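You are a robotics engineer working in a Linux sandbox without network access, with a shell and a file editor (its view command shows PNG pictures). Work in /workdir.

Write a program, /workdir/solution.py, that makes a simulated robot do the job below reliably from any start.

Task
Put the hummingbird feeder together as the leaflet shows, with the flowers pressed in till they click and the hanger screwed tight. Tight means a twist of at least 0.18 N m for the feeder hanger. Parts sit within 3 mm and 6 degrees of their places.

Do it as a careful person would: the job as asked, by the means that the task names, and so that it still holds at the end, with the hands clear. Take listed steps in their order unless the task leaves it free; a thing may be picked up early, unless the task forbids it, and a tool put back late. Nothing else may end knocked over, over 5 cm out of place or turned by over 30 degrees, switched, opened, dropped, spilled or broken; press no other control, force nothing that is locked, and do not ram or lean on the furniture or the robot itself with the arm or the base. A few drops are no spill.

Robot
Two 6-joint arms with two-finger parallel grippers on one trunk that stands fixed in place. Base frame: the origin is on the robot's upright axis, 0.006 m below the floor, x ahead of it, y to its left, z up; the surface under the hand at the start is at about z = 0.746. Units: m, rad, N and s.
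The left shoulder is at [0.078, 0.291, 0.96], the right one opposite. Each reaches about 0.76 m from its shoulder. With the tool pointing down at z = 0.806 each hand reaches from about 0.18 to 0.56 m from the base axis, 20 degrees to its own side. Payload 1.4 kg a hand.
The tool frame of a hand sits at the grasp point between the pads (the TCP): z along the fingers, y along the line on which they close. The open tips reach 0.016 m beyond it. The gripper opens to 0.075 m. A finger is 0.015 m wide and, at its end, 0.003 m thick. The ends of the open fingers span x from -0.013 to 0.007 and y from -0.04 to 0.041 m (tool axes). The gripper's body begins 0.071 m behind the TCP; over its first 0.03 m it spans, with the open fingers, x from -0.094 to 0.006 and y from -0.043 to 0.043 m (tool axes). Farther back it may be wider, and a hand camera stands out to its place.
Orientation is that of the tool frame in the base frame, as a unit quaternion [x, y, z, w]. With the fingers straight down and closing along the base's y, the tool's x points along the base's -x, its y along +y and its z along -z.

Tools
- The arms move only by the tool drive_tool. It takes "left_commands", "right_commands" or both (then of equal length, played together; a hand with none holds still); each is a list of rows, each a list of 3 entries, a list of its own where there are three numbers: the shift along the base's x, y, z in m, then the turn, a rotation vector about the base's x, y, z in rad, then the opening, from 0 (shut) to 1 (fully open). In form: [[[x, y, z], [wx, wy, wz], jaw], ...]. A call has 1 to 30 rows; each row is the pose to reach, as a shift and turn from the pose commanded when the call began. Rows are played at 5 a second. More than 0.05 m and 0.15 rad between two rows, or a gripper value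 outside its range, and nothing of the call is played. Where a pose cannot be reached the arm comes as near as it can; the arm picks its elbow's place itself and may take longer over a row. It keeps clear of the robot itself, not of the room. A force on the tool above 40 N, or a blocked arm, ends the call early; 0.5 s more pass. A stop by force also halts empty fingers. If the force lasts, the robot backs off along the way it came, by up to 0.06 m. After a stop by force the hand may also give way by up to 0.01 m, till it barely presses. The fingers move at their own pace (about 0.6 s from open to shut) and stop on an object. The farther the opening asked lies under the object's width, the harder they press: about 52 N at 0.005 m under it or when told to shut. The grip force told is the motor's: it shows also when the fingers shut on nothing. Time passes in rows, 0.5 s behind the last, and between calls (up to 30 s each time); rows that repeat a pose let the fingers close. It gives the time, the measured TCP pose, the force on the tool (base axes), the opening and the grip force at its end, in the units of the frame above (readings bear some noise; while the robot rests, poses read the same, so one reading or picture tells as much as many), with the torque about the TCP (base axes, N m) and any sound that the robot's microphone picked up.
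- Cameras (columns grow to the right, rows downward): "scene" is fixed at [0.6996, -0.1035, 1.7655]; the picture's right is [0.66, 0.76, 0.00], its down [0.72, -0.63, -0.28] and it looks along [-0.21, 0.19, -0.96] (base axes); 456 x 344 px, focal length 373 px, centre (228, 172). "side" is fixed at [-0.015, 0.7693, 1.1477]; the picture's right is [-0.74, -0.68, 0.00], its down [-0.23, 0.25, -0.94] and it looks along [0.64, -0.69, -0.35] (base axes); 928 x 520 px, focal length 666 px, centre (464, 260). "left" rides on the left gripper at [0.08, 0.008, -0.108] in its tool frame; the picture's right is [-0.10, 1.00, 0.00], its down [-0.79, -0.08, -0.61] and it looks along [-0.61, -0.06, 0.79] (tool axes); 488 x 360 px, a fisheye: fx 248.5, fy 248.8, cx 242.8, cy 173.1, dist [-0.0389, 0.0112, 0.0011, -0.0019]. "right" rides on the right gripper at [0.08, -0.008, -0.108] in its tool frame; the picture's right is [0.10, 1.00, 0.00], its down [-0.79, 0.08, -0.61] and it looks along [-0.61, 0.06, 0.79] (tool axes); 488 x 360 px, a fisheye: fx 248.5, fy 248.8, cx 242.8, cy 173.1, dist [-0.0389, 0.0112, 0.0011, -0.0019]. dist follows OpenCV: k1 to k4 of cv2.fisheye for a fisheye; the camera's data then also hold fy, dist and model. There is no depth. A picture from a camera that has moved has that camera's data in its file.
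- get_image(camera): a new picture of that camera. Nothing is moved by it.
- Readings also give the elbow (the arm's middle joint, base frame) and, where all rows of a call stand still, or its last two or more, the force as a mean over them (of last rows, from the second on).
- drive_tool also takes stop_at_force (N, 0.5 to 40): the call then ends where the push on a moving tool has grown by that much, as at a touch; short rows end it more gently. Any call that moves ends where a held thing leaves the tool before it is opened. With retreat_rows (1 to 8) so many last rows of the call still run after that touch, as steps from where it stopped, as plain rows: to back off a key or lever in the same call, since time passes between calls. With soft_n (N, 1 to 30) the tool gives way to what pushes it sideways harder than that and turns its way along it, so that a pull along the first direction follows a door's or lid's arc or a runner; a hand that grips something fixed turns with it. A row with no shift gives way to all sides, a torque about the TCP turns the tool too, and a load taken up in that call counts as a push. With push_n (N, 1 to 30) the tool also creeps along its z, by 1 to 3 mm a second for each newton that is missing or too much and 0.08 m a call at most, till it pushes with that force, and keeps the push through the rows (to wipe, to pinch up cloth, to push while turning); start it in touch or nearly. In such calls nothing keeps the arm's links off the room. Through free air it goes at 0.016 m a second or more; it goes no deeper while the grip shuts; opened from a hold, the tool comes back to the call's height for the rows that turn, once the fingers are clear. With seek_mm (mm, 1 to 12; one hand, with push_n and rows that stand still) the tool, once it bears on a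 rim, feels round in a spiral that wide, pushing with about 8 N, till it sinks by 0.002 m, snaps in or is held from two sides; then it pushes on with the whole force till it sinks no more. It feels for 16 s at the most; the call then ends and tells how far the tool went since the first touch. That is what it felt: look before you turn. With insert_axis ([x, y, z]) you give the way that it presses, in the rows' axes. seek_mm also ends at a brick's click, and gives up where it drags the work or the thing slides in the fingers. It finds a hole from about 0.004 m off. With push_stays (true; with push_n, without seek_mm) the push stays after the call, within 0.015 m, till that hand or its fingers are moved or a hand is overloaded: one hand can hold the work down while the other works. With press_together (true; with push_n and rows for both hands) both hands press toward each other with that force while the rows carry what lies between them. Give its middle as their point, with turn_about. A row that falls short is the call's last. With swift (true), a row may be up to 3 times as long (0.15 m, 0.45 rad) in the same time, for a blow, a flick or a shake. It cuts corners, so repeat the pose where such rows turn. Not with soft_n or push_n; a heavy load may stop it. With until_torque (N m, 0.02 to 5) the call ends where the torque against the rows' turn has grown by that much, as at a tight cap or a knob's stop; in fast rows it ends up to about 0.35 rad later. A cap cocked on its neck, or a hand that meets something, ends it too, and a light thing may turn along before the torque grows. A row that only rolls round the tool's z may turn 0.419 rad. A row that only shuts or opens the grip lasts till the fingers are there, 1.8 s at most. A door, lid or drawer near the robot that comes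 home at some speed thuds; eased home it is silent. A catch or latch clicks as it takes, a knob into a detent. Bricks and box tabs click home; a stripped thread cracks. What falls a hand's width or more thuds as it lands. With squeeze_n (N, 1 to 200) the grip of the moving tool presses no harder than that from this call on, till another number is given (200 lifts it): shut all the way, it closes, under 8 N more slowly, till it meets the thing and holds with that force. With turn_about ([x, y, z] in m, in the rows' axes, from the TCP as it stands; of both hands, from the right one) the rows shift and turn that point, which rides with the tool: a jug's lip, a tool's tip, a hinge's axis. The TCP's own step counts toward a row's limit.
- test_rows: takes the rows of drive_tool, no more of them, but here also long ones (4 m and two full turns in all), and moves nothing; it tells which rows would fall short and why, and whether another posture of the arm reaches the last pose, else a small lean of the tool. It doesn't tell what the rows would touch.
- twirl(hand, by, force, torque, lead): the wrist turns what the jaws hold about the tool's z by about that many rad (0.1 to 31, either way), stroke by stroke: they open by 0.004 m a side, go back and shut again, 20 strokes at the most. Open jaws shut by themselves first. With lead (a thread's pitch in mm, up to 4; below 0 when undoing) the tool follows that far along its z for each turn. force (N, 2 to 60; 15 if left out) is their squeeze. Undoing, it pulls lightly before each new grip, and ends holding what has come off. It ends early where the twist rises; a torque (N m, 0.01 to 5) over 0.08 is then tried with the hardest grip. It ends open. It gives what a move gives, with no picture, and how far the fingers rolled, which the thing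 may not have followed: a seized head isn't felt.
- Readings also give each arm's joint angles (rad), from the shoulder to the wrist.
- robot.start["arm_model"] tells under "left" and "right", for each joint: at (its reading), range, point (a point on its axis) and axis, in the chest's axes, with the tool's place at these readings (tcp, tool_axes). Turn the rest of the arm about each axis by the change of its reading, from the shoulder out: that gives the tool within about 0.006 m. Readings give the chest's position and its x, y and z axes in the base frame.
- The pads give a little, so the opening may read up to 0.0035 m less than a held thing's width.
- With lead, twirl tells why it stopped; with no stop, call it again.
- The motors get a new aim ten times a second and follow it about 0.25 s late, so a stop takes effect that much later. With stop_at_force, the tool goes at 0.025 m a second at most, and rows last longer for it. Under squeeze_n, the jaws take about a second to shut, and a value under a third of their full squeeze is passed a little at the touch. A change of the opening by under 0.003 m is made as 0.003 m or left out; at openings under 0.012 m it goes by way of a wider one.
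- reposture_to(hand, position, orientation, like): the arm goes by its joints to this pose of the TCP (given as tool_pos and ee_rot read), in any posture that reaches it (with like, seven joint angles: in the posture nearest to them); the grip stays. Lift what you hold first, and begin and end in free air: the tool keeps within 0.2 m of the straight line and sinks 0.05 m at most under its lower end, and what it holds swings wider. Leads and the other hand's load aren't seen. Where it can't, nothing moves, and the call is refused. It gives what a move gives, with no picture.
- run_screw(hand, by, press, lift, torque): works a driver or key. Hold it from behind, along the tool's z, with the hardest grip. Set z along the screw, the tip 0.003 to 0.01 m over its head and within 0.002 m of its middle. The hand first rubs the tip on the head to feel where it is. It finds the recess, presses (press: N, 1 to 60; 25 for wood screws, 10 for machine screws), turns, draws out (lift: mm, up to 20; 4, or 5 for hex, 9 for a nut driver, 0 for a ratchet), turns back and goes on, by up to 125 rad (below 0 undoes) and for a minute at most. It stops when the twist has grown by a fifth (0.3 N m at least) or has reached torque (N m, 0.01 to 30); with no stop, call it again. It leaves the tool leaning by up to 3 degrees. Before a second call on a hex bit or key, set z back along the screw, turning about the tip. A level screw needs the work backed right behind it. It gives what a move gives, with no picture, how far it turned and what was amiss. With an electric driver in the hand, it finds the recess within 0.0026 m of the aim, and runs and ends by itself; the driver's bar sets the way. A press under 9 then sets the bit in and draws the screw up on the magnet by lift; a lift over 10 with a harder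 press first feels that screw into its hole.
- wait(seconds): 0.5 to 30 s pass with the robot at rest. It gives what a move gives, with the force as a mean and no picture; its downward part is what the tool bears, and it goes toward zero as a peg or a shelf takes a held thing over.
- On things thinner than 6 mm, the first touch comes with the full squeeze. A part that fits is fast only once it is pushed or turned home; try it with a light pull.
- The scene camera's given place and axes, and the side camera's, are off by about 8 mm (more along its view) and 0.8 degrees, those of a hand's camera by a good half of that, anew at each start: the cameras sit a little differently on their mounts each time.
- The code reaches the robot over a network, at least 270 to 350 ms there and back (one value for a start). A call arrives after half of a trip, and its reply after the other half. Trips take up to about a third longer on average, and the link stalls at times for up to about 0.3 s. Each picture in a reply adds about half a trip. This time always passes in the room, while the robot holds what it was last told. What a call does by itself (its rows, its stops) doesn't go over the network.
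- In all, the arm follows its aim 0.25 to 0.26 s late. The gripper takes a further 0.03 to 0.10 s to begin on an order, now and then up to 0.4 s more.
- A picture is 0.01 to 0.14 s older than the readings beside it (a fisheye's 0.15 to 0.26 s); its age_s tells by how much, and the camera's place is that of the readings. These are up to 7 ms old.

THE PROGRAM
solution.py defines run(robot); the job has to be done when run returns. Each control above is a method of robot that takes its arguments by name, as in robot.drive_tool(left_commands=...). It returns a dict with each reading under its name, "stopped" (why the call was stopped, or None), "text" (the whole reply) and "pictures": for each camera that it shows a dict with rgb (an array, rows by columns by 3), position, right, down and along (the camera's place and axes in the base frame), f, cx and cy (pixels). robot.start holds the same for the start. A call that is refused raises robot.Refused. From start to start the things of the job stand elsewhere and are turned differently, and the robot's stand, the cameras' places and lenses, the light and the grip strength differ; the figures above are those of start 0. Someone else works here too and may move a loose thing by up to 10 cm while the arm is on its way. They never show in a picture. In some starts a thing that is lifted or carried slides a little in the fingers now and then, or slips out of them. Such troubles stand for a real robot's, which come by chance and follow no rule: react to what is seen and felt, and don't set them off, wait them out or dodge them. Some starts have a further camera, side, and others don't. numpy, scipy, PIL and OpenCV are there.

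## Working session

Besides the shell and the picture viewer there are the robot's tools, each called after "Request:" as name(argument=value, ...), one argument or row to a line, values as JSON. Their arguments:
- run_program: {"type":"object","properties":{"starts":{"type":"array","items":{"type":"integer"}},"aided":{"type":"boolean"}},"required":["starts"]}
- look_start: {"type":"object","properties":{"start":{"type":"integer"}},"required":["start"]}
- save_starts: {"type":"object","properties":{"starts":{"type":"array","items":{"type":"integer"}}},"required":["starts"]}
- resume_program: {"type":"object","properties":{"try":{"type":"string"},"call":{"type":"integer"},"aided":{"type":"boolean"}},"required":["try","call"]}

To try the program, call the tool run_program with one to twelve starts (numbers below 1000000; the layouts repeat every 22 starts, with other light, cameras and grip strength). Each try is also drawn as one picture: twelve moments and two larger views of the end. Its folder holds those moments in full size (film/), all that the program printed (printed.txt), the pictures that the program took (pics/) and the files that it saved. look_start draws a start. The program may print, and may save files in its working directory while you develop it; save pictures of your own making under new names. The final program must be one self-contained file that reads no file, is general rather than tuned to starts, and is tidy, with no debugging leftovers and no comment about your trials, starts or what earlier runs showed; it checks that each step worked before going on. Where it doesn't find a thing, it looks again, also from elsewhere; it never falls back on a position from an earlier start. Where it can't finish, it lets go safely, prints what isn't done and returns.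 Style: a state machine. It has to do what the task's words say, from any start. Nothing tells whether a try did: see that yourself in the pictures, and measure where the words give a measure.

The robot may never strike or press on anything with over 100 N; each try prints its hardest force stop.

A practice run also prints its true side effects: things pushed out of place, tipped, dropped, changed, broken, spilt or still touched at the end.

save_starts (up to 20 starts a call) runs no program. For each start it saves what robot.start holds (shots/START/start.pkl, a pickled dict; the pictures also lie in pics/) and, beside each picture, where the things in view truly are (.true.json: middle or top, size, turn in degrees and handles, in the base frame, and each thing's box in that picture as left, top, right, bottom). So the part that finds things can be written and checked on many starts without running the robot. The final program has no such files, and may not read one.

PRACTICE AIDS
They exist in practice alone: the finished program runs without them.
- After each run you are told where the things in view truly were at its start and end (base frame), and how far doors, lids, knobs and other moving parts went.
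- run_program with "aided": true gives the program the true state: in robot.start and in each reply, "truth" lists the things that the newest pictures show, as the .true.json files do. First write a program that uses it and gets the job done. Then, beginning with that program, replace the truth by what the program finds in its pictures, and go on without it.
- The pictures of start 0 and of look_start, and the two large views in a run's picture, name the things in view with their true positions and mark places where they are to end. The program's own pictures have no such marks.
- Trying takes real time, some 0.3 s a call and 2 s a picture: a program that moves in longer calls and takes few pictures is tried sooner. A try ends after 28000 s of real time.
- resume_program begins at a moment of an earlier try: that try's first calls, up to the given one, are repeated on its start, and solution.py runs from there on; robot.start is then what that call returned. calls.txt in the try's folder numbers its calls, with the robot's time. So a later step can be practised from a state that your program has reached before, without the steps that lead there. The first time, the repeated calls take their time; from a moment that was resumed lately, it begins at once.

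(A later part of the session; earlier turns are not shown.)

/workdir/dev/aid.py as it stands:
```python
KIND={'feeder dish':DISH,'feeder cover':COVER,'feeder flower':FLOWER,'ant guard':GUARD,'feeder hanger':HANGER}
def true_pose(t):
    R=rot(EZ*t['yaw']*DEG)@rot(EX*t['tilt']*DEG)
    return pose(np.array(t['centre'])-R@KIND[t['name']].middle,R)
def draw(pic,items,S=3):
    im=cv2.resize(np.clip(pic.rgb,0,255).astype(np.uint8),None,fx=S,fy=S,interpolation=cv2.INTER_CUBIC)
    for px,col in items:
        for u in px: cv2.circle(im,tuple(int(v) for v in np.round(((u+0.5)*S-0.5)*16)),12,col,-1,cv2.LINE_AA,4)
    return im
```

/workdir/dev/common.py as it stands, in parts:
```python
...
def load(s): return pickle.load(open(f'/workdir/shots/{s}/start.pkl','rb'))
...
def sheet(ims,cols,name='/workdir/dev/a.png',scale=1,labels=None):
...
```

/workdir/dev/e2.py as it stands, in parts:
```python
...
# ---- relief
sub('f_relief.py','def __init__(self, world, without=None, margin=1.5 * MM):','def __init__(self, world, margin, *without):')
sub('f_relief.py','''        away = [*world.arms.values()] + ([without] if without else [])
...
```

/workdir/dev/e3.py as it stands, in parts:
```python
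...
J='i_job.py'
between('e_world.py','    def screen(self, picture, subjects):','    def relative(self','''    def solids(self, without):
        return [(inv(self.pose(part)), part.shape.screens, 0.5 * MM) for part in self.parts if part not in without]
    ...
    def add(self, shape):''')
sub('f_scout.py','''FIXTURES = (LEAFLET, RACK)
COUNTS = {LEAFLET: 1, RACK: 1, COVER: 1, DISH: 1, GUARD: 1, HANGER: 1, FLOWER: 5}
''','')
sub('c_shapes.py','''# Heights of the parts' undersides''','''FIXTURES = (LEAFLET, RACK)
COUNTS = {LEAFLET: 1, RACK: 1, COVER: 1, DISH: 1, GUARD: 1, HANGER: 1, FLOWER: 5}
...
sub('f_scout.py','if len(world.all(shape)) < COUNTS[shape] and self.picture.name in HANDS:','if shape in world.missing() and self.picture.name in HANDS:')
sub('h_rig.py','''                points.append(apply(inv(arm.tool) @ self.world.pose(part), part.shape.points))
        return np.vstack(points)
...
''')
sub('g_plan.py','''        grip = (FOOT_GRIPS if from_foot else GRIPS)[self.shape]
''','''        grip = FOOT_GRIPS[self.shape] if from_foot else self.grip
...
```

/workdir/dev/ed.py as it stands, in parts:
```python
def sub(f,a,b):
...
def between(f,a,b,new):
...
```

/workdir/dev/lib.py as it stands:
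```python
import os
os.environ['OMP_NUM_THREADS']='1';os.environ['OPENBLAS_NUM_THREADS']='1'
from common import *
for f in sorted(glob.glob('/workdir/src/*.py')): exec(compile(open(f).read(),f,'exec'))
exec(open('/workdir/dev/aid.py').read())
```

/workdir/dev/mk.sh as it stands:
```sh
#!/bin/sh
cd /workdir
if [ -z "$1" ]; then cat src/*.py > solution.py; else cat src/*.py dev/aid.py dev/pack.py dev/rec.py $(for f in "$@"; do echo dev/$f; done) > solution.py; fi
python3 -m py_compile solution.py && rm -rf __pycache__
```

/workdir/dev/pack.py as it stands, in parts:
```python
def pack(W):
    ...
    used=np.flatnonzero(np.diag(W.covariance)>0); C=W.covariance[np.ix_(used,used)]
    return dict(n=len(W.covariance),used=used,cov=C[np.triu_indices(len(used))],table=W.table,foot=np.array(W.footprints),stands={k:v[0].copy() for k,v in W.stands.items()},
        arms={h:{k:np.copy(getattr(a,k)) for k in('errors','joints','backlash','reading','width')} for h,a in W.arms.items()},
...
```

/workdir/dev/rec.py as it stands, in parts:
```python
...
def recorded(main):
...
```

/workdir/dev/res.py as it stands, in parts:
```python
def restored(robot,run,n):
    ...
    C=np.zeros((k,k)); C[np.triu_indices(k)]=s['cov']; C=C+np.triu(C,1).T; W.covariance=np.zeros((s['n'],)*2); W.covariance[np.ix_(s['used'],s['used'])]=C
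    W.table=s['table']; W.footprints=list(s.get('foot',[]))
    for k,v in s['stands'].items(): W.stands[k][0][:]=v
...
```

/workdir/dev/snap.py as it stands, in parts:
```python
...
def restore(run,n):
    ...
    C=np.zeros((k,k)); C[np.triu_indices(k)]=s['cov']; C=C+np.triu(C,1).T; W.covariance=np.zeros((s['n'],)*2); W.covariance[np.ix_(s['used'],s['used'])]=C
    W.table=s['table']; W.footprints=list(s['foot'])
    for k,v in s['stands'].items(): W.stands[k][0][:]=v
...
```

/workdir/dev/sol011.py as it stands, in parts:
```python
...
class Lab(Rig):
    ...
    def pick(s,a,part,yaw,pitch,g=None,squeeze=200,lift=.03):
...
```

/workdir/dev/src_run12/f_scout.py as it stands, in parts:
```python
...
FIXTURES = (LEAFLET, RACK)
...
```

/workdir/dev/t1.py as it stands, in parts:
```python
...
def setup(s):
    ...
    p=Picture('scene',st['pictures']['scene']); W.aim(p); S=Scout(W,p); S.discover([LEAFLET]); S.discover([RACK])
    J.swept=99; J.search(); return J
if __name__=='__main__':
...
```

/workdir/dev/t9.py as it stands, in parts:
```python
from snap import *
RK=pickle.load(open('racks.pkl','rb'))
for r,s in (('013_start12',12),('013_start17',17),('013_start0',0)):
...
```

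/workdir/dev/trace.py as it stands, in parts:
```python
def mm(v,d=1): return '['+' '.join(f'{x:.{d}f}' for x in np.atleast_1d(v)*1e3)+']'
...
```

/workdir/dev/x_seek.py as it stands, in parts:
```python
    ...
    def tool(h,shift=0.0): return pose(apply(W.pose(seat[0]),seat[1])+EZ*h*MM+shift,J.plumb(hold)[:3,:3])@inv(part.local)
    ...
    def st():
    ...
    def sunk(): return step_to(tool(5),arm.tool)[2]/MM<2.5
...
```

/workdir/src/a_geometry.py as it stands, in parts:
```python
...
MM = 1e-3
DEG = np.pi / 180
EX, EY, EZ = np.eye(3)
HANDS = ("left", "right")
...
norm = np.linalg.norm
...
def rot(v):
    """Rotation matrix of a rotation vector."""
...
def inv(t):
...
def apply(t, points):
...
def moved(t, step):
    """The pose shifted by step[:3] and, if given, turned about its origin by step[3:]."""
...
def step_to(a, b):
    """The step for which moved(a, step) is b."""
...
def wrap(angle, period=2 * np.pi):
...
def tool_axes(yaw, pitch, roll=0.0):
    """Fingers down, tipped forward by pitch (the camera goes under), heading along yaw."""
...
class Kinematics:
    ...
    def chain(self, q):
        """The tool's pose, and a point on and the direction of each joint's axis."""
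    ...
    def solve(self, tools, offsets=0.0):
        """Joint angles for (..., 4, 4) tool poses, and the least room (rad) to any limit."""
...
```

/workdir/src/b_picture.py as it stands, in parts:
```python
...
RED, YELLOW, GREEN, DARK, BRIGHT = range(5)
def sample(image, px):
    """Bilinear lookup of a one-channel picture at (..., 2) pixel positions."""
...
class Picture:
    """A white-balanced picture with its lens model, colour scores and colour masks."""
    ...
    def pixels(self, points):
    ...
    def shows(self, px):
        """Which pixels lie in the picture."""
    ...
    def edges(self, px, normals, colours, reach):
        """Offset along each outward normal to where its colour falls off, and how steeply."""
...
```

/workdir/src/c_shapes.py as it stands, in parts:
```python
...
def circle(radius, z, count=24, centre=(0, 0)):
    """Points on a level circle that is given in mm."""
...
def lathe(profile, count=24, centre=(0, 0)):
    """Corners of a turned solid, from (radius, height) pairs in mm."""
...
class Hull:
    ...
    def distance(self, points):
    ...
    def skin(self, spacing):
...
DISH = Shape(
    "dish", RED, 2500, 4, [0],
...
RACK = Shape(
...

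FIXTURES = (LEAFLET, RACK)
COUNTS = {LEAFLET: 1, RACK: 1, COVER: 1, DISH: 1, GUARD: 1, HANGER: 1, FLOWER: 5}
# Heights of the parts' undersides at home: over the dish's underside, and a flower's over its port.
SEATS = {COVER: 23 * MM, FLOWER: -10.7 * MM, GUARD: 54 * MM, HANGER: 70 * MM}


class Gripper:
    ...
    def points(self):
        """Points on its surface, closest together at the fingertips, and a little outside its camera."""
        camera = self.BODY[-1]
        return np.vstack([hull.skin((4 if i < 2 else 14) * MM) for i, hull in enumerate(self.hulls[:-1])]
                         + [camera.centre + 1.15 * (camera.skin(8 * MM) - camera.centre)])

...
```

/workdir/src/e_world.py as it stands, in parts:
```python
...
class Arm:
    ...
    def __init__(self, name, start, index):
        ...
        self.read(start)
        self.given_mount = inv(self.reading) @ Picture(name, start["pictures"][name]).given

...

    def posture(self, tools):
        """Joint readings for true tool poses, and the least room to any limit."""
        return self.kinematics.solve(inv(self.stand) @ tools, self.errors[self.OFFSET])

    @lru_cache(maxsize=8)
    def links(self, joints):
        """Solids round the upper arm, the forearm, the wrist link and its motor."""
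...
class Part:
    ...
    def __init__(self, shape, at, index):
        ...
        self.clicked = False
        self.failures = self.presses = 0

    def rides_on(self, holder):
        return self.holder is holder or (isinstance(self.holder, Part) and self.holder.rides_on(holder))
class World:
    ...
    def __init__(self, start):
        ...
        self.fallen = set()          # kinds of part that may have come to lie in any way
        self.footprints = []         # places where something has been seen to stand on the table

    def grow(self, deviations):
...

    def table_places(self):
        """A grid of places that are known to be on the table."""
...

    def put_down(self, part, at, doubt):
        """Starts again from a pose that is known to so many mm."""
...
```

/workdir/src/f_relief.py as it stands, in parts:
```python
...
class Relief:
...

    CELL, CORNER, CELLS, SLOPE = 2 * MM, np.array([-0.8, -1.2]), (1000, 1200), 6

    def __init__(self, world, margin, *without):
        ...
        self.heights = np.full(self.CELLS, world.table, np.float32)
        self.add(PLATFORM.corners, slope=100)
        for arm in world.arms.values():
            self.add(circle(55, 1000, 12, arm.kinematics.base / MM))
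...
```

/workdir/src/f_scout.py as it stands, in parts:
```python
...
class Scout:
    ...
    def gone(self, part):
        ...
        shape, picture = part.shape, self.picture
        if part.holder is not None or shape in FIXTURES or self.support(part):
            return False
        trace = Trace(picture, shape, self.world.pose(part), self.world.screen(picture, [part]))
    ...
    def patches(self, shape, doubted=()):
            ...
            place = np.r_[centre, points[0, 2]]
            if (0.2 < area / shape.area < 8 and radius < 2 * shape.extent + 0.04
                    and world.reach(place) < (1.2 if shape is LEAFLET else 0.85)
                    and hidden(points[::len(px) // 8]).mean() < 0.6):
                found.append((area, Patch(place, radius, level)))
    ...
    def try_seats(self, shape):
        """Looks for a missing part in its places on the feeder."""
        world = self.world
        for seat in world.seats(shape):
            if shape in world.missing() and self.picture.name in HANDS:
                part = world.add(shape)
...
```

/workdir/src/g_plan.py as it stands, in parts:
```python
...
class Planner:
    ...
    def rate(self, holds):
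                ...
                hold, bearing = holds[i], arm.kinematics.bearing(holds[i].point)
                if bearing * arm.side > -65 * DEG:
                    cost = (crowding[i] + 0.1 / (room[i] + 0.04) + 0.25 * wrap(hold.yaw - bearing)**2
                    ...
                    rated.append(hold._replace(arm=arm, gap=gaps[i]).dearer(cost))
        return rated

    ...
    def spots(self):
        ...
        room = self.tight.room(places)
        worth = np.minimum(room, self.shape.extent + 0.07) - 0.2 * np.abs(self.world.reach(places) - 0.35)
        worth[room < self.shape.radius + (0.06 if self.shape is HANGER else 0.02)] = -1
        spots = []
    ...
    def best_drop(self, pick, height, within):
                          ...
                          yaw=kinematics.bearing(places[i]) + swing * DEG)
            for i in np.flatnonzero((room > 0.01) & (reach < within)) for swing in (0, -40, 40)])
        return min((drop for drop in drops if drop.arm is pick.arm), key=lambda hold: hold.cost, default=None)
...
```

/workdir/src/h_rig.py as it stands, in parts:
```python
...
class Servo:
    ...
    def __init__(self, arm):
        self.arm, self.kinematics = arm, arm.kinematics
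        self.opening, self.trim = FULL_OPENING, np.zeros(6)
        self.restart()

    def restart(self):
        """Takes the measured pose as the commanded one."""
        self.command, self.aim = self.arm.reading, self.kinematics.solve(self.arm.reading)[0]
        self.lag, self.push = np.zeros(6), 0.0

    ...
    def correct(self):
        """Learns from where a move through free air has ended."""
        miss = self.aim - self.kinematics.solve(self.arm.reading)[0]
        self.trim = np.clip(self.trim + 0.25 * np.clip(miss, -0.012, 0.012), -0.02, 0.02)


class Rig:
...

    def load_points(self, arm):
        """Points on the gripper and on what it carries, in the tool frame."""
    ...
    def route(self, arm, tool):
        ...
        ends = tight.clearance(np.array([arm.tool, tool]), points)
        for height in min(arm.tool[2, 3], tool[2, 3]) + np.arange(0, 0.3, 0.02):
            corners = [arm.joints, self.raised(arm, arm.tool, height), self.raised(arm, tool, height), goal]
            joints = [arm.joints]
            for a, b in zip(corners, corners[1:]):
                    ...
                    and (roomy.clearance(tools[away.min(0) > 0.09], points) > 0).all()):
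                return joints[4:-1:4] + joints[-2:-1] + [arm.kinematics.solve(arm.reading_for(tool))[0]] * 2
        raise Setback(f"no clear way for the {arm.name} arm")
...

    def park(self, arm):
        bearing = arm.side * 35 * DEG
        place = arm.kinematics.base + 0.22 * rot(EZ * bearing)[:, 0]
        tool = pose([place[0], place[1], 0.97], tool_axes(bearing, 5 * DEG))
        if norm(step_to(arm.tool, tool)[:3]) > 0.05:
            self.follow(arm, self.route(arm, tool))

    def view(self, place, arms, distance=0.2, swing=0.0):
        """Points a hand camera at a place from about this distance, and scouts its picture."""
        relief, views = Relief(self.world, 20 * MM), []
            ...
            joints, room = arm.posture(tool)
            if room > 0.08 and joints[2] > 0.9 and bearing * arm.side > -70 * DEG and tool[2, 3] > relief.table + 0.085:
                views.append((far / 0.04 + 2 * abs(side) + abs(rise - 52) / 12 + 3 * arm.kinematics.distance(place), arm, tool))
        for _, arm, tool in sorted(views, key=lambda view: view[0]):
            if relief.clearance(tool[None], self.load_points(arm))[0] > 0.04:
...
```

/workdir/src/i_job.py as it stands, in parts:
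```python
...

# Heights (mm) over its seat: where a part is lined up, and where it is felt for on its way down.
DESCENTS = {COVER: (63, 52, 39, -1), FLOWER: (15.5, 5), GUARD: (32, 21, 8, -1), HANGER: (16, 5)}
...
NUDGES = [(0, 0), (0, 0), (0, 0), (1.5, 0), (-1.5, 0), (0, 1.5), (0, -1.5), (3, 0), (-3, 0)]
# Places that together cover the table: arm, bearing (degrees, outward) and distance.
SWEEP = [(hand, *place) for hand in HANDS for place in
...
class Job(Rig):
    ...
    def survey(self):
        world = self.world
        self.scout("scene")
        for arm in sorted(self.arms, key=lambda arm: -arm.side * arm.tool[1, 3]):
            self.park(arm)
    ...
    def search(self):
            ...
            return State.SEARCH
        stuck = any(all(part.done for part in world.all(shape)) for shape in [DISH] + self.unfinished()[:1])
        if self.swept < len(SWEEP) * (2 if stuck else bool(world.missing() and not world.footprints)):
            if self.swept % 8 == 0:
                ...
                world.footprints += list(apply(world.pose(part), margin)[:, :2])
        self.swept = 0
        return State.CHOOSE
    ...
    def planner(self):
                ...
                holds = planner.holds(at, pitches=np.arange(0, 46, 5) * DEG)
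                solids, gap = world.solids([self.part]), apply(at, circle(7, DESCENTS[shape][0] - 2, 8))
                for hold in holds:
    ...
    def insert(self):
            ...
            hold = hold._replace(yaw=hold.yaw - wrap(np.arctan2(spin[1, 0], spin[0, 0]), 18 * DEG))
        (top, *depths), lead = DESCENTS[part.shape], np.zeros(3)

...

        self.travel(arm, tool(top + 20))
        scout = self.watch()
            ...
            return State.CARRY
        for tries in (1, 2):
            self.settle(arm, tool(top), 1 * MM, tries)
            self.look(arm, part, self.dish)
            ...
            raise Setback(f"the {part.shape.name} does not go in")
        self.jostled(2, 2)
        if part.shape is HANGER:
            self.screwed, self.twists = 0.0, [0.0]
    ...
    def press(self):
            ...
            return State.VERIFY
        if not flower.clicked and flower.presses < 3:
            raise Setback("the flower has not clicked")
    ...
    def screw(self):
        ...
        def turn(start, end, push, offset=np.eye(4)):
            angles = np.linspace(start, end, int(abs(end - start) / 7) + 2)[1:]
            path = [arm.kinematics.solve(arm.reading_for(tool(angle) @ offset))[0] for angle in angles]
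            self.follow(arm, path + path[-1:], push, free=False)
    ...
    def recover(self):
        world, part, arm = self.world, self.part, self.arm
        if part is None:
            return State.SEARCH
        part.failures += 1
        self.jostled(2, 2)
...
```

```bash
cd /workdir/dev; cat ../runs/016_start17/x.txt | cut -c1-420
```

```text
--- 0 8 [5.3 1.5 0.4] z0 T1 F1 [298 -35]177.0
2.0 [5.3 1.9 0.5] z0 T1 F2 [1 0 2] [298 -35]177.0
0.5 [4.5 1.4 0.5] z0 T0 F3 [1 0 3] [298 -35]177.0
-1.0 [3.8 1.4 0.6] z0 T0 F2 [0 0 2] [298 -35]177.0
-2.5 [2.0 1.7 0.9] z0 T0 F2 [1 1 2] [298 -35]177.0
-4.0 [-0.3 1.1 -0.6] z-1 T0 F-1 [1 0 -1] [298 -35]177.0
-5.5 [-1.7 1.1 -0.6] z-2 T1 F-0 [1 0 -0] [298 -35]177.0
--- 180 8 [-3.0 0.3 0.1] z0 T1 F2 [298 -34]177.0
2.0 [-2.1 0.2 -0.2] z-1 T1 F1 [-0 0 1] [298 -34]177.0
0.5 [-1.1 0.2 -1.9] z-2 T1 F-0 [-0 -0 -0] [298 -34]177.0
-1.0 [-0.1 0.5 -2.8] z-4 T1 F1 [-1 -0 1] [298 -34]177.0
-2.5 [0.9 0.6 -3.0] z-3 T1 F-1 [-1 -0 -1] [298 -34]177.0
-4.0 [1.7 0.9 -3.7] z-4 T1 F-0 [-1 -0 -0] [298 -35]177.0
-5.5 [2.6 -0.2 -4.0] z-5 T1 F0 [-1 0 0] [298 -36]177.0
--- 90 8 [-0.2 2.9 -0.3] z0 T1 F1 [298 -36]176.0
2.0 [-0.4 3.2 -0.2] z0 T1 F-0 [-1 -1 -0] [298 -36]176.0
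0.5 [-0.1 1.8 -0.0] z0 T1 F-0 [-0 1 -0] [298 -36]176.0
-1.0 [0.1 -0.6 -0.6] z-1 T2 F-0 [-1 0 -0] [298 -36]176.0
-2.5 [0.1 -1.6 -2.2] z-3 T1 F1 [1 0 1] [298 -36]176.0
-4.0 [0.2 -2.4 -2.4] z-3 T1 F0 [1 -1 0] [298 -36]176.0
-5.5 [0.2 -4.0 -2.1] z-3 T1 F0 [0 0 0] [297 -36]174.0
--- 0 5 [4.0 -0.3 -0.4] z0 T1 F4 [297 -35]173.0
2.0 [4.4 0.2 0.0] z0 T1 F2 [0 -1 2] [297 -35]173.0
0.5 [4.2 0.2 0.1] z0 T1 F2 [1 0 2] [297 -35]173.0
-1.0 [4.0 0.3 0.0] z0 T1 F2 [1 0 2] [297 -35]173.0
-2.5 [3.8 0.0 0.1] z0 T1 F1 [-0 1 1] [297 -35]173.0
-4.0 [3.3 0.2 0.2] z0 T1 F1 [1 -1 1] [297 -35]173.0
-5.5 [1.6 0.2 -0.1] z0 T1 F2 [1 -1 2] [297 -35]173.0
--- 180 5 [-3.1 1.6 -0.2] z0 T1 F4 [297 -35]173.0
2.0 [-2.4 1.7 -0.4] z0 T1 F3 [-3 0 3] [297 -35]173.0
0.5 [-1.4 1.4 -0.2] z0 T1 F2 [-1 0 2] [297 -35]173.0
-1.0 [-0.0 1.7 -1.1] z-1 T1 F0 [-1 -1 0] [297 -35]173.0
-2.5 [1.2 1.0 -1.3] z-1 T1 F2 [-2 0 2] [298 -35]173.0
-4.0 [2.8 1.2 -1.0] z-1 T1 F2 [-2 0 2] [298 -36]173.0
-5.5 [3.0 1.1 -0.9] z-1 T2 F1 [-1 -1 1] [298 -36]173.0
--- 270 5 [1.7 -3.5 -0.2] z0 T0 F6 [298 -36]173.0
2.0 [1.3 -2.6 -0.5] z0 T0 F4 [-1 -0 4] [298 -36]173.0
0.5 [1.5 -2.8 -0.4] z0 T0 F2 [-1 -2 2] [298 -36]173.0
-1.0 [1.5 -0.6 -0.3] z0 T0 F1 [-1 -0 1] [298 -36]173.0
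-2.5 [1.2 1.0 -0.4] z0 T0 F0 [-1 -0 0] [298 -36]173.0
-4.0 [0.7 1.7 -1.9] z-2 T1 F2 [-2 -1 2] [299 -36]174.0
-5.5 [0.8 2.4 -1.6] z-2 T1 F3 [-1 -1 3] [299 -36]174.0
seek [0.0 -2.3 -0.3] z0 T1 F1 > [-0.2 -1.4 -9.4] z-10 T1 F3 [298 -37]172.0 3s {'stopped': 'stopped in row 3 (left hand): it sank and bears again, or is held from two sides; the commanded pose is now the measured one', 'the left tool went since the first touch': [0.0003, 0.0004, -0.0095], 'stops so far': 13, 'stopped in row 3 (left hand)': 'it sank and bears again, or is held from two sides; the commanded pose is now 
seek [3.7 0.4 -0.0] z0 T1 F0 > [3.2 0.6 -1.0] z0 T2 F5 [298 -36]171.0 18s {'the left tool went since the first touch': [-0.0004, 0.0003, -0.0002], 'stops so far': 13}
seek [-3.7 4.7 -8.3] z-9 T3 F-0 > [-4.1 5.4 -10.6] z-10 T1 F5 [297 -34]176.0 17s {'the left tool went since the first touch': [0.0003, 0.0003, -0.0004], 'stops so far': 13}
seek [-1.8 0.2 -0.5] z0 T5 F3 > [-2.5 0.6 -9.1] z-9 T5 F4 [290 -26]178.0 6s {'stopped': 'stopped in row 3 (left hand): it sank and bears again, or is held from two sides; the commanded pose is now the measured one', 'the left tool went since the first touch': [0.0, 0.0005, -0.0089], 'stops so far': 13, 'stopped in row 3 (left hand)': 'it sank and bears again, or is held from two sides; the commanded pose is now the m
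seek [0.4 -0.7 3.6] z3 T1 F1 > [0.9 0.1 -11.1] z-10 T2 F4 [291 -28]177.0 18s {'the left tool went since the first touch': [0.0005, 0.0, -0.0005], 'stops so far': 13}
seek [-7.5 -2.1 -0.2] z0 T4 F6 > [-8.0 -2.1 -0.6] z0 T1 F5 [284 -20]179.0 17s {'the left tool went since the first touch': [-0.0001, 0.0003, -0.0003], 'stops so far': 13}
```

```bash
cd /workdir/dev; cat x_head.txt > x_seek.py; cat >> x_seek.py <<'E'
    def dish(): 
        c=[t for t in REC.truth if 'cover' in t['name']][0]; return mm(np.array(c['centre'])[:2],0)+str(c['yaw'])
    def out(*a): print(*a,file=open('x.txt','a'))
    def up(): J.bear_down(arm,0); J.glide(arm,moved(arm.tool,EZ*step_to(arm.tool,tool(19))[2])); J.jostled(3,3); W.loosen(part,spread_of([.5]*3,[1,3,1],arm.tool[:3,:3])); J.look(arm,part,J.dish)
    def q(h,o): return arm.kinematics.solve(arm.reading_for(tool(h,o)))[0]
    for i in range(24):
        a=i*2.4; off=rng.choice([1.5,2,2.5,3])*MM*np.array([np.cos(a),np.sin(a),0])-R[:,0]*MM
        J.settle(arm,tool(15.5,off),1*MM,2); J.glide(arm,tool(8.5,off),.003,free=False); s=[st()]
        J.follow(arm,[q(8.5,off)]*3,2.5,free=False); s.append(st()); lead=np.zeros(3)
        for k,r in enumerate((4,6,7,8,9)):
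            if sunk(): break
            lead-=.5*step_to(tool(8.5),arm.tool)[:3]*[1,1,0]
            J.follow(arm,[q(8.5,lead+p) for p in circle(r,0,10)[::(-1)**k]]+[q(8.5,lead)],2.5 if i%2 else 1.5,free=False); s.append(st())
        out(i,'IN' if sunk() else 'no',' > '.join(s).replace(' T1','').replace(' T2',''),dish()); up()
        if J.sounds: out(J.sounds); break
run=recorded(run)
E
./mk.sh trace.py res.py x_seek.py
```

```text
(no output)
```

Request:
resume_program(
  try="013_start17",
  call=184,
  aided=true,
)

```text
start 17: the program ran to its end; ended at 655 s after 187 calls; force stops 0; side effects: hf flower1 is still touched; picture: runs/017_start17/film.png
truly, at the start (base frame, m): feeder dish middle [0.563, 0.185, 0.788], turned -30.0 degrees; feeder cover middle [0.419, 0.446, 0.763], turned -113.0 degrees; ant guard middle [0.622, -0.024, 0.755], turned -77.0 degrees; feeder flower middle [0.407, 0.056, 0.759], turned 144.0 degrees; feeder flower middle [0.398, 0.171, 0.759], turned 140.0 degrees; feeder flower middle [0.376, 0.268, 0.759], turned -106.0 degrees; feeder flower middle [0.299, 0.199, 0.759], turned -27.0 degrees; feeder flower middle [0.638, -0.243, 0.759], turned 25.0 degrees; feeder hanger middle [0.445, -0.184, 0.756], turned 126.0 degrees
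truly, at the end (base frame, m): feeder dish middle [0.244, 0.013, 0.788], turned -74.0 degrees; feeder cover middle [0.243, 0.014, 0.786], turned 178.0 degrees; ant guard middle [0.622, -0.024, 0.755], turned -77.0 degrees; feeder flower middle [0.407, 0.056, 0.759], turned 144.0 degrees; feeder flower middle [0.277, -0.013, 0.799], turned 98.0 degrees; feeder flower middle [0.231, 0.057, 0.782], turned -149.0 degrees; feeder flower middle [0.346, 0.368, 0.756], turned 3.0 degrees; feeder flower middle [0.638, -0.243, 0.759], turned 25.0 degrees; feeder hanger middle [0.445, -0.184, 0.756], turned 126.0 degrees
```

```bash
cd /workdir/dev; cat ../runs/017_start17/x.txt | cut -c1-420
```

```text
0 IN [0.9 3.4 0.2] z0 F4 > [0.8 3.0 0.2] z0 F5 > [1.4 1.3 0.8] z0 F2 > [-5.4 -0.5 -7.3] z-9 F-0 [294 -31]178.0
1 IN [-1.0 -0.7 -0.9] z-1 F1 > [-5.2 -0.5 -7.6] z-8 F2 [291 -29]176.0
2 IN [3.8 -1.6 -0.3] z0 F3 > [3.3 -1.2 -0.1] z0 F6 > [2.1 -1.6 0.4] z0 F2 > [-2.2 1.5 -0.9] z-2 F2 > [-3.6 0.1 -7.1] z-8 F0 [288 -26]176.0
3 IN [-1.5 3.5 -0.3] z0 F0 > [-1.6 3.5 -0.6] z0 F7 > [-0.9 2.2 0.0] z0 F4 > [-3.9 -1.3 -8.5] z-10 T3 F1 [285 -24]177.0
4 IN [-0.1 -2.4 -0.1] z0 F2 > [-0.6 -2.2 -0.7] z0 F2 > [-2.9 0.2 -7.2] z-8 T3 F-0 [284 -22]176.0
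5 IN [0.5 1.5 -1.5] z-2 F2 > [-3.3 0.9 -9.5] z-10 F2 [283 -21]176.0
6 IN [-3.4 -0.0 -0.3] z0 F2 > [-3.5 0.4 -0.4] z0 F4 > [2.3 0.8 0.1] z-1 F3 > [-3.2 -0.6 -7.6] z-9 F-1 [282 -19]178.0
7 IN [1.0 -3.7 -0.1] z0 F1 > [0.9 -4.4 -0.5] z0 F4 > [-5.0 0.1 -9.2] z-10 T3 F1 [278 -16]179.0
8 IN [-0.5 1.8 -2.4] z-2 F0 > [-4.4 1.4 -9.3] z-10 F2 [278 -14]180.0
9 IN [-1.1 -0.8 -0.9] z-1 T0 F1 > [-2.6 -0.8 -3.9] z-4 F1 [276 -13]-180.0
10 IN [3.2 -0.6 0.0] z0 F-0 > [2.7 -0.4 -0.6] z0 F3 > [1.3 -0.1 0.0] z0 F5 > [-1.8 -0.6 -5.9] z-6 F-0 [273 -10]-178.0
11 IN [-0.7 1.0 -1.7] z-1 T0 F1 > [-3.6 0.8 -9.0] z-9 F0 [270 -8]-178.0
12 IN [0.4 -2.7 -0.3] z0 F2 > [0.1 -2.3 -0.7] z0 F7 > [-2.5 -1.2 -6.9] z-8 T3 F-0 [268 -6]-178.0
13 IN [2.3 2.4 -0.8] z-1 F1 > [2.3 1.8 -1.0] z-1 F4 > [-6.1 -1.9 -9.0] z-10 T3 F-1 [262 -3]-179.0
14 IN [-3.2 -1.1 -0.3] z0 F1 > [-3.4 -1.4 -0.9] z0 F3 > [-1.8 0.9 -6.7] z-8 T3 F-1 [262 -2]-179.0
15 IN [0.8 -1.2 -1.1] z-1 F1 > [-2.1 -0.9 -7.0] z-7 F0 [261 -1]180.0
16 IN [-1.2 2.8 -0.5] z0 F1 > [-1.2 2.8 -0.8] z0 F4 > [-1.5 -3.5 -6.1] z-7 F-0 [257 0]177.0
17 IN [-1.5 -2.2 -0.3] z0 F1 > [-1.7 -1.8 -0.7] z0 F4 > [-4.1 -2.9 -9.0] z-10 T3 F-0 [254 3]177.0
18 IN [0.7 0.0 -2.5] z-3 F-0 > [-2.7 0.5 -8.8] z-9 F1 [253 4]176.0
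19 IN [-0.8 1.2 -1.9] z-2 F-0 > [-4.2 0.5 -7.5] z-7 F-0 [251 6]177.0
20 IN [0.1 -3.7 -0.4] z0 F2 > [-0.1 -3.8 -0.7] z0 F5 > [-3.6 1.1 -6.5] z-7 T3 F-1 [248 10]179.0
21 IN [-0.6 3.9 -0.2] z0 F2 > [-0.6 4.2 -0.8] z0 F5 > [-2.9 -1.1 -7.5] z-8 F-1 [245 12]177.0
22 IN [-3.9 -1.1 -0.2] z0 T0 F1 > [-3.9 -1.0 -0.5] z0 T0 F7 > [-1.6 -0.1 -0.1] z0 F3 > [-1.7 1.2 -6.5] z-7 F-1 [245 13]180.0
23 IN [1.2 -1.5 -1.1] z-1 F0 > [-1.9 -1.1 -7.2] z-7 F0 [243 14]178.0
```

```bash
cd /workdir/dev
python3 - <<'E'
from lib import *
RK=pickle.load(open('racks.pkl','rb'))
U,V=np.meshgrid(np.arange(-1.1,.6,.002),np.arange(.7,-.5,-.002)); ims=[]
for s in range(40):
    st=load(s); P=Picture('scene',st['pictures']['scene']); px=P.pixels(apply(RK[s],np.stack([U,V,0*U],-1))).astype(np.float32)
    im=cv2.remap(np.asarray(st['pictures']['scene']['rgb']),px[...,0],px[...,1],cv2.INTER_LINEAR).astype(np.float32); im[~P.shows(px)]=np.nan
    if s%22 in (2,3,12,20,6): ims.append(im)
m=np.nan_to_num(np.nanmean(ims,0)*1.3).clip(0,255).astype(np.uint8)
for u in np.arange(-1,.6,.1): m[::8,int((u+1.1)/.002+.5)]=(0,255,255); cv2.putText(m,f'{u:.1f}',(int((u+1.1)/.002),590),0,.35,(0,255,255))
for v in np.arange(-.4,.7,.1): m[int((.7-v)/.002+.5),::8]=(0,255,255); cv2.putText(m,f'{v:.1f}',(0,int((.7-v)/.002)),0,.35,(0,255,255))
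sheet([m],1)
E
```

```text
<stdin>:8: RuntimeWarning: Mean of empty slice
```

View /workdir/dev/a.png

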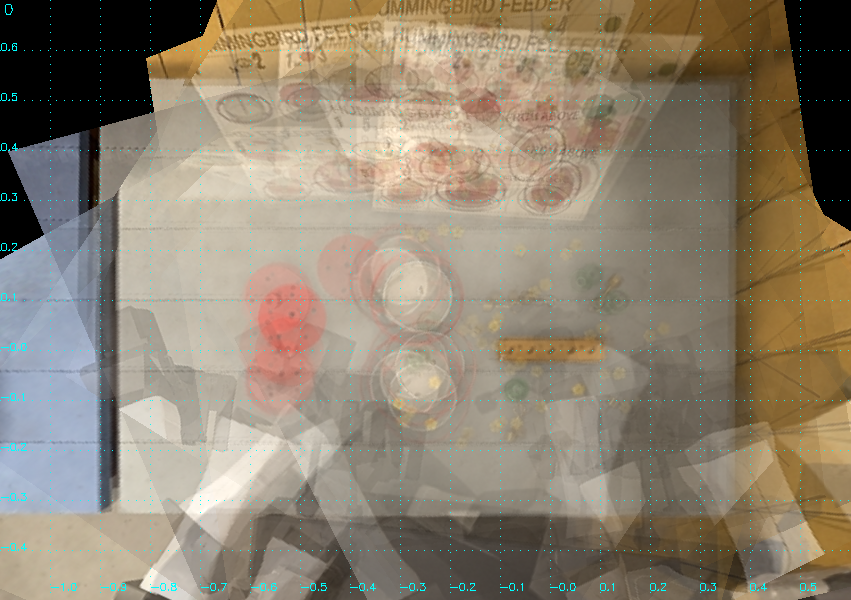

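```bash
cd /workdir/dev; cat > e4.py <<'E'
from ed import *
# --- bench and wall
sub('c_shapes.py','''FIXTURES = (LEAFLET, RACK)
''','''FIXTURES = (LEAFLET, RACK)
# The bench's top and the wall at its right end, measured from the rack that is screwed to it.
BENCH_TOP = np.array([[-860, -330], [370, 530]]) * MM
WALL = 395 * MM
''')
sub('c_shapes.py','''        """Points on its surface, closest together at the fingertips, and a little outside its camera."""
        camera = self.BODY[-1]
        return np.vstack([hull.skin((4 if i < 2 else 14) * MM) for i, hull in enumerate(self.hulls[:-1])]
                         + [camera.centre + 1.15 * (camera.skin(8 * MM) - camera.centre)])''','''        """Points on its surface, closest together at the fingertips, and round its camera and the wrist."""
        camera, wrist = self.BODY[-1], lathe([(80, -135), (80, -198)], 24, (-44, 0))
        return np.vstack([hull.skin((4 if i < 2 else 14) * MM) for i, hull in enumerate(self.hulls[:-1])]
                         + [camera.centre + 1.15 * (camera.skin(8 * MM) - camera.centre), wrist])''')
sub('e_world.py','''        self.footprints = []         # places where something has been seen to stand on the table
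''','')
between('e_world.py','    def table_places(self):','    def put_down','''    def bench(self):
        """The bench's frame: at the rack, with x along it and y away from the robot."""
        at = self.pose(self.one(RACK))
        away = np.arctan2(at[1, 3], at[0, 3])
        heading = away + wrap(np.arctan2(at[1, 1], at[0, 1]) - away, np.pi)
        return pose(at[:3, 3], rot(EZ * (heading - np.pi / 2)))

    def on_bench(self, places, inset):
        bench = self.bench()
        local = (places[..., :2] - bench[:2, 3]) @ bench[:2, :2]
        return ((local > BENCH_TOP[0] + inset) & (local < BENCH_TOP[1] - inset)).all(-1)

    def table_places(self):
        """A grid of places within reach and well inside the bench's edges."""
        places = np.mgrid[-0.2:0.8:0.01, -1:1:0.01].reshape(2, -1).T
        return places[self.on_bench(places, 0.1) & (self.reach(places) < 0.65)]

    def walls(self):
        """A point on each wall and the way into it; without the rack, the robot keeps to its own width."""
        if self.all(RACK):
            return [(apply(self.bench(), EX * WALL), self.bench()[:3, 0])]
        return [(side * EY * PLATFORM.corners[:, 1].max(), side * EY) for side in (1, -1)]

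''')
sub('f_relief.py','''    CELL, CORNER, CELLS, SLOPE = 2 * MM, np.array([-0.8, -1.2]), (1000, 1200), 6''','''    CELL, CORNER, CELLS, SLOPE = 2 * MM, np.array([-0.6, -1.2]), (900, 1200), 6''')
sub('f_relief.py','''        self.add(PLATFORM.corners, slope=100)
''','''        for point, inward in world.walls():
            xs, ys = (np.float32((self.CORNER[i] + np.arange(self.CELLS[i]) * self.CELL - point[i]) * inward[i])
                      for i in (0, 1))
            np.maximum(self.heights, 100 * (xs[:, None] + ys + 0.022 + margin) + world.table, out=self.heights)
        self.add(PLATFORM.corners, slope=100)
''')
sub('f_scout.py','''            if (0.2 < area / shape.area < 8 and radius < 2 * shape.extent + 0.04
                    and world.reach(place) < (1.2 if shape is LEAFLET else 0.85)
''','''            near = world.on_bench(place, 0) if world.all(RACK) else world.reach(place) < 0.85 + 0.35 * (shape is LEAFLET)
            if (near and 0.2 < area / shape.area < 8 and radius < 2 * shape.extent + 0.04
''')
# --- planner
sub('e_world.py','''    @lru_cache(maxsize=8)
''','''    def keeps_apart(self, tool):
        """Whether the arm would stay clear of the trunk and of the other, parked arm."""
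        wrist, parked = apply(tool, self.kinematics.wrist), self.kinematics.base * [1, -1, 1] + EX * 0.17
        return self.kinematics.bearing(wrist) * self.side > -68 * DEG and norm((wrist - parked)[:2]) > 0.19

    @lru_cache(maxsize=8)
''')
between('g_plan.py','''                if bearing * arm.side > -65 * DEG:''','''        return rated''','''                if arm.keeps_apart(tools[i]):
                    cost = (crowding[i] + 0.1 / (room[i] + 0.04) + 0.25 * wrap(hold.yaw - bearing)**2
                            + ((hold.pitch - 8 * DEG) / (45 * DEG))**4 + over(0.9, elbows[arm][i], 0.25)
                            + 1.5 * sum(norm((tools[i] - tool) * [1, 1, 1, 10]) < 0.5 for tool in self.part.failures))
                    rated.append(hold._replace(arm=arm, gap=gaps[i]).dearer(cost))
''')
sub('g_plan.py','''        worth = np.minimum(room, self.shape.extent + 0.07) - 0.2 * np.abs(self.world.reach(places) - 0.35)
''','''        worth = (np.minimum(room, self.shape.extent + 0.07) - 0.2 * np.abs(self.world.reach(places) - 0.35)
                 - 0.06 * norm(places - self.world.middle(self.world.one(DISH))[:2], axis=1))
''')
sub('g_plan.py','''            for i in np.flatnonzero((room > 0.01) & (reach < within)) for swing in (0, -40, 40)])''','''            for i in sorted(np.flatnonzero((room > 0.01) & (reach < within)), key=cost.item)[:400]
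            for swing in (0, -40, 40)])''')
sub('e_world.py','''        self.failures = self.presses = 0
''','''        self.presses = 0
        self.failures = []           # the tool poses with which the work on it has gone wrong
''')
# --- servo
sub('h_rig.py','''        self.opening, self.trim = FULL_OPENING, np.zeros(6)
        self.restart()

    def restart(self):
        """Takes the measured pose as the commanded one."""
''','''        self.opening, self.trim = FULL_OPENING, np.zeros(6)
        self.restart()

    def restart(self):
        """Takes the measured pose as the commanded one, till the next few moves tell better."""
        self.moves = 0
''')
sub('h_rig.py','''        miss = self.aim - self.kinematics.solve(self.arm.reading)[0]
        self.trim = np.clip(self.trim + 0.25 * np.clip(miss, -0.012, 0.012), -0.02, 0.02)
''','''        self.moves += 1
        if self.moves <= 3:
            miss = step_to(self.kinematics.chain(self.aim)[0], self.arm.reading)
            self.command = moved(self.command, miss / (self.moves + 0.5))
        else:
            miss = self.aim - self.kinematics.solve(self.arm.reading)[0]
            self.trim = np.clip(self.trim + 0.25 * np.clip(miss, -0.012, 0.012), -0.04, 0.04)
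''')
between('h_rig.py','    def park(self, arm):','    def view','''    def park(self, arm):
        """Folds the arm, turned as far outward as the wall allows."""
        tools = np.array([pose(arm.kinematics.base + rot(EZ * bearing) @ [0.2, 0, 0.07], tool_axes(bearing, 22 * DEG))
                          for bearing in np.array([0, 12, 24, 36]) * DEG * arm.side])
        if norm(tools[:, :3, 3] - arm.tool[:3, 3], axis=1).min() > 0.04:
            clear = Relief(self.world, 0.03).clearance(tools, apply(np.eye(4), lathe([(100, -160)], 24, (-44, 0)))) > -1
            self.follow(arm, self.route(arm, tools[max(np.flatnonzero(clear), default=0)]))

''')
sub('h_rig.py','''            if room > 0.08 and joints[2] > 0.9 and bearing * arm.side > -70 * DEG and tool[2, 3] > relief.table + 0.085:
                views.append((far / 0.04 + 2 * abs(side) + abs(rise - 52) / 12 + 3 * arm.kinematics.distance(place), arm, tool))
''','''            if room > 0.08 and joints[2] > 0.9 and arm.keeps_apart(tool) and tool[2, 3] > relief.table + 0.085:
                cost = far / 0.04 + 2 * abs(side) + abs(rise - 52) / 12 + 3 * arm.kinematics.distance(place)
                views.append((cost, arm, tool))
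''')
between('h_rig.py','''        for height in min(arm.tool[2, 3], tool[2, 3]) + np.arange(0, 0.3, 0.02):''','''            joints = [arm.joints]''','''        for order, height in product(range(3), min(arm.tool[2, 3], tool[2, 3]) + np.arange(0, 0.3, 0.02)):
            up, down = self.raised(arm, arm.tool, height), self.raised(arm, tool, height)
            corners = [arm.joints, up, (up, np.r_[up[0], down[1:]], np.r_[down[0], up[1:]])[order], down, goal]
''')
E
python3 e4.py; cd ../src; grep -n "failures\|footprints" *.py
```

```text
e_world.py:143:        self.failures = []           # the tool poses with which the work on it has gone wrong
g_plan.py:96:                            + 1.5 * sum(norm((tools[i] - tool) * [1, 1, 1, 10]) < 0.5 for tool in self.part.failures))
i_job.py:118:        if self.swept < len(SWEEP) * (2 if stuck else bool(world.missing() and not world.footprints)):
i_job.py:132:        if not world.footprints:
i_job.py:135:                world.footprints += list(apply(world.pose(part), margin)[:, :2])
i_job.py:149:            part.holder is None, part.failures // 3, world.rests(part),
i_job.py:154:        self.dish_place = self.better_dish_place() if unladen and self.dish.failures < 4 else None
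i_job.py:171:            cost += 4 * max(part.failures - 1, 0) * near
i_job.py:503:        part.failures += 1
i_job.py:518:            scout = self.view(world.middle(part), self.arms, swing=0.5 * (-1)**part.failures)
```

```bash
cd /workdir/dev; cat > e5.py <<'E'
from ed import *
between('h_rig.py','    def park(self, arm):','    def view','''    def park(self, arm):
        """Folds the arm, turned as far outward as the wall allows."""
        tools = [pose(arm.kinematics.base + rot(EZ * bearing) @ [0.2, 0, 0.07], tool_axes(bearing, 22 * DEG))
                 for bearing in np.array([36, 24, 12, 0]) * DEG * arm.side]
        if all(norm((tool - arm.tool)[:3, 3]) > 0.04 for tool in tools):
            clear = (tool for tool in tools if all((at - tool[:3, 3]) @ way > 0.15 for at, way in self.world.walls()))
            self.follow(arm, self.route(arm, next(clear, tools[-1])))

''')
sub('h_rig.py','''    def load_points(self, arm):''','''    def feel_in(self, arm, tool):
        """Lowers a part past the rim that it meets at this pose; if it catches, it circles under a light push."""
        centre = moved(tool, -EZ * 2.2 * MM)
        self.glide(arm, moved(tool, -EZ * 5 * MM), 0.003, free=False)
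        for radius in (0, 4, -5, 6, -7, 8, None):
            miss = step_to(tool, arm.tool)[:3]
            if miss[2] < -3.5 * MM or radius is None:
                return miss[2] < -3.5 * MM
            centre = moved(centre, np.clip(-0.5 * miss, -2 * MM, 2 * MM) * [1, 1, 0])
            shifts = [*circle(abs(radius), 0, 10 if radius else 2)[::-1 if radius < 0 else 1], np.zeros(3)]
            self.follow(arm, [arm.joints_for(moved(centre, shift)) for shift in shifts], 2.3, free=False)

    def load_points(self, arm):''')
sub('e_world.py','''    def posture(self, tools):
        """Joint readings for true tool poses, and the least room to any limit."""''','''    def joints_for(self, tool):
        return self.kinematics.solve(self.reading_for(tool))[0]

    def posture(self, tools):
        """Rough joint readings for true tool poses, and the least room to any limit."""''')
sub('h_rig.py','[arm.kinematics.solve(arm.reading_for(tool))[0]] * 2','[arm.joints_for(tool)] * 2')
sub('i_job.py','[arm.kinematics.solve(arm.reading_for(tool(angle) @ offset))[0] for angle in angles]','[arm.joints_for(tool(angle) @ offset) for angle in angles]')
between('i_job.py','# Heights (mm) over its seat: where a part is lined up','# Places that together','''# Heights (mm) over its seat: where a part's foot meets a rim on its way down, and where that way ends.
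DESCENTS = {COVER: (58, 46, -1), FLOWER: (10.7, 4), GUARD: (27, 15, -1), HANGER: (11, 4)}
''')
sub('i_job.py','circle(7, DESCENTS[shape][0] - 2, 8)','circle(7, DESCENTS[shape][0] + 3, 8)')
between('i_job.py','        (top, *depths), lead','        self.travel(arm, tool(top + 20))','''        *rims, end = DESCENTS[part.shape]
        top = rims[0] + 5

        def tool(height):
            place = apply(world.pose(seat[0]), seat[1]) + EZ * height * MM
            return pose(place, self.plumb(hold)[:3, :3]) @ inv(part.local)

''')
between('i_job.py','        for tries in (1, 2):\n','        self.jostled(2, 2)\n        if part.shape is HANGER','''        for _ in range(4):
            for tries in (1, 2):
                self.settle(arm, tool(top), 1 * MM, tries)
                self.look(arm, part, self.dish)
            self.settle(arm, tool(top), 1 * MM, 3)
            if all(self.feel_in(arm, tool(rim)) for rim in rims):
                self.glide(arm, tool(end), free=False)
                if step_to(tool(end), arm.tool)[2] < 3.5 * MM:
                    break
            self.glide(arm, moved(arm.tool, EZ * step_to(arm.tool, tool(top + 4))[2]))
            self.jostled(3, 3)
            world.loosen(part, spread_of([0.7] * 3, [1, 3, 1], arm.tool[:3, :3]))
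        else:
            raise Setback(f"the {part.shape.name} does not go in")
''')
sub('i_job.py','''        self.jostled(2, 2)
        if part.shape is HANGER''','''        self.jostled(3, 3)
        if part.shape is HANGER''')
sub('i_job.py','''        self.scout("scene")
        for arm in sorted(self.arms''','''        for camera in ("scene", *HANDS):
            if not world.all(RACK):
                self.scout(camera)
        for arm in sorted(self.arms''')
sub('i_job.py','''for shape in [DISH] + self.unfinished()[:1])
        if self.swept < len(SWEEP) * (2 if stuck else bool(world.missing() and not world.footprints)):''','''for shape in [RACK, DISH] + self.unfinished()[:1])
        if self.swept < len(SWEEP) * (2 if stuck else bool(world.missing() and self.part is None)):''')
between('i_job.py','        if not world.footprints:\n','        self.swept = 0','')
sub('i_job.py','part.failures // 3','len(part.failures) // 3')
sub('i_job.py','self.dish.failures < 4','len(self.dish.failures) < 4')
sub('i_job.py','max(part.failures - 1, 0)','max(len(part.failures) - 1, 0)')
sub('i_job.py','''        if part is None:
            return State.SEARCH
        part.failures += 1''','''        if part is None:
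            return State.SURVEY
        part.failures.append(self.pick.tool if self.pick else arm.tool)''')
sub('i_job.py','(-1)**part.failures','(-1)**len(part.failures)')
sub('i_job.py','flower.presses < 3','flower.presses < 2')
sub('f_scout.py','''            if shape in world.missing() and self.picture.name in HANDS:''','''            px = self.picture.pixels(apply(world.pose(seat[0]), seat[1] + shape.anchor))
            flowery = shape is FLOWER and self.picture.shows(px) and sample(self.picture.mask[YELLOW], px) > 0.5
            if (flowery or shape in world.missing()) and self.picture.name in HANDS:''')
sub('f_scout.py','''        """Looks for a missing part in its places on the feeder."""''','''        """Looks for this kind of part in its free places on the feeder."""''')
sub('f_scout.py','''        if part.holder is not None or shape in FIXTURES or self.support(part):
            return False''','''        if shape in FIXTURES or self.support(part) or not (part.holder is None or self.support(part.holder)):
            return False''')
E
python3 e5.py; sed -i 's/,foot=np.array(W.footprints)//' pack.py; sed -i "s/; W.footprints=list(s\['foot'\])//" snap.py;  sed -i "s/; W.footprints=list(s.get('foot',\[\]))//" res.py; sed -i 's/J.swept=99; J.search(); return J/\n    for c in HANDS:\n        if not W.one(RACK): p=Picture(c,st["pictures"][c]); W.aim(p); Scout(W,p).discover([RACK])\n    return J/' t1.py
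cat > t11.py <<'E'
from t1 import *
for s in eval(sys.argv[1]):
    J=setup(s); W=J.world; o=[]
    def follow(arm,path):
        us=[max(apply(inv(W.bench()),h.corners)[:,0].max() for h in arm.links(tuple(q))) for q in [arm.joints]+path]
        o.append(f'{arm.name[0]} n{len(path)} J1 {path[-1][0]/DEG:.0f} u {us[0]:.3f} {max(us[1:]):.3f} {us[-1]:.3f}'); global Q; Q=path[-1]
    J.follow=follow; t=time.time()
    for a in J.arms:
        try: J.park(a)
        except Setback as e: o.append(str(e))
    print(s,o[1:] if 'clear' not in o[0] else o,f'{time.time()-t:.1f}')
print(Q,a.kinematics.chain(Q)[1])
E
./mk.sh trace.py; python3 t11.py 'list(range(22))+[26,31,34]'
```

```text
0 ['r n9 J1 -0 u 0.274 0.295 0.291'] 0.2
1 ['r n10 J1 -35 u 0.130 0.279 0.279'] 0.2
2 [] 0.1
3 ['r n12 J1 -35 u 0.128 0.278 0.278'] 0.2
4 ['r n6 J1 -12 u 0.392 0.350 0.249'] 0.2
5 ['r n9 J1 0 u 0.262 0.281 0.275'] 0.2
6 ['r n9 J1 0 u 0.240 0.263 0.263'] 0.2
7 ['r n8 J1 -12 u 0.239 0.258 0.258'] 0.2
8 ['r n8 J1 -35 u 0.116 0.226 0.226'] 0.3
9 ['r n7 J1 -23 u 0.351 0.334 0.275'] 0.2
10 ['r n8 J1 0 u 0.275 0.296 0.292'] 0.2
11 ['r n8 J1 -23 u 0.198 0.265 0.265'] 0.2
12 ['r n15 J1 0 u 0.161 0.310 0.310'] 0.2
13 ['r n11 J1 -35 u 0.178 0.297 0.297'] 0.2
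14 ['r n12 J1 -23 u 0.205 0.290 0.290'] 0.2
15 ['r n11 J1 -12 u 0.237 0.267 0.267'] 0.2
16 ['r n9 J1 -35 u 0.108 0.252 0.252'] 0.3
17 ['r n10 J1 0 u 0.239 0.265 0.265'] 0.2
18 ['r n9 J1 -35 u 0.108 0.235 0.235'] 0.2
19 ['r n6 J1 0 u 0.282 0.305 0.302'] 0.2
20 ['r n9 J1 0 u 0.222 0.244 0.244'] 0.2
21 ['r n9 J1 0 u 0.267 0.292 0.290'] 0.2
26 ['r n6 J1 -12 u 0.391 0.349 0.248'] 0.2
31 ['r n12 J1 -23 u 0.174 0.274 0.274'] 0.2
34 ['r n14 J1 -1 u 0.150 0.303 0.303'] 0.2
[-0.0136 -0.4408  2.138   1.0759  1.574  -0.0394] [[ 0.06   -0.2999  0.9192]
 [ 0.08   -0.3001  0.9601]
 [-0.0326 -0.2986  1.1988]
 [ 0.2179 -0.302   1.2275]
 [ 0.2814 -0.3029  1.1727]
 [ 0.2574 -0.3027  1.1256]]
```

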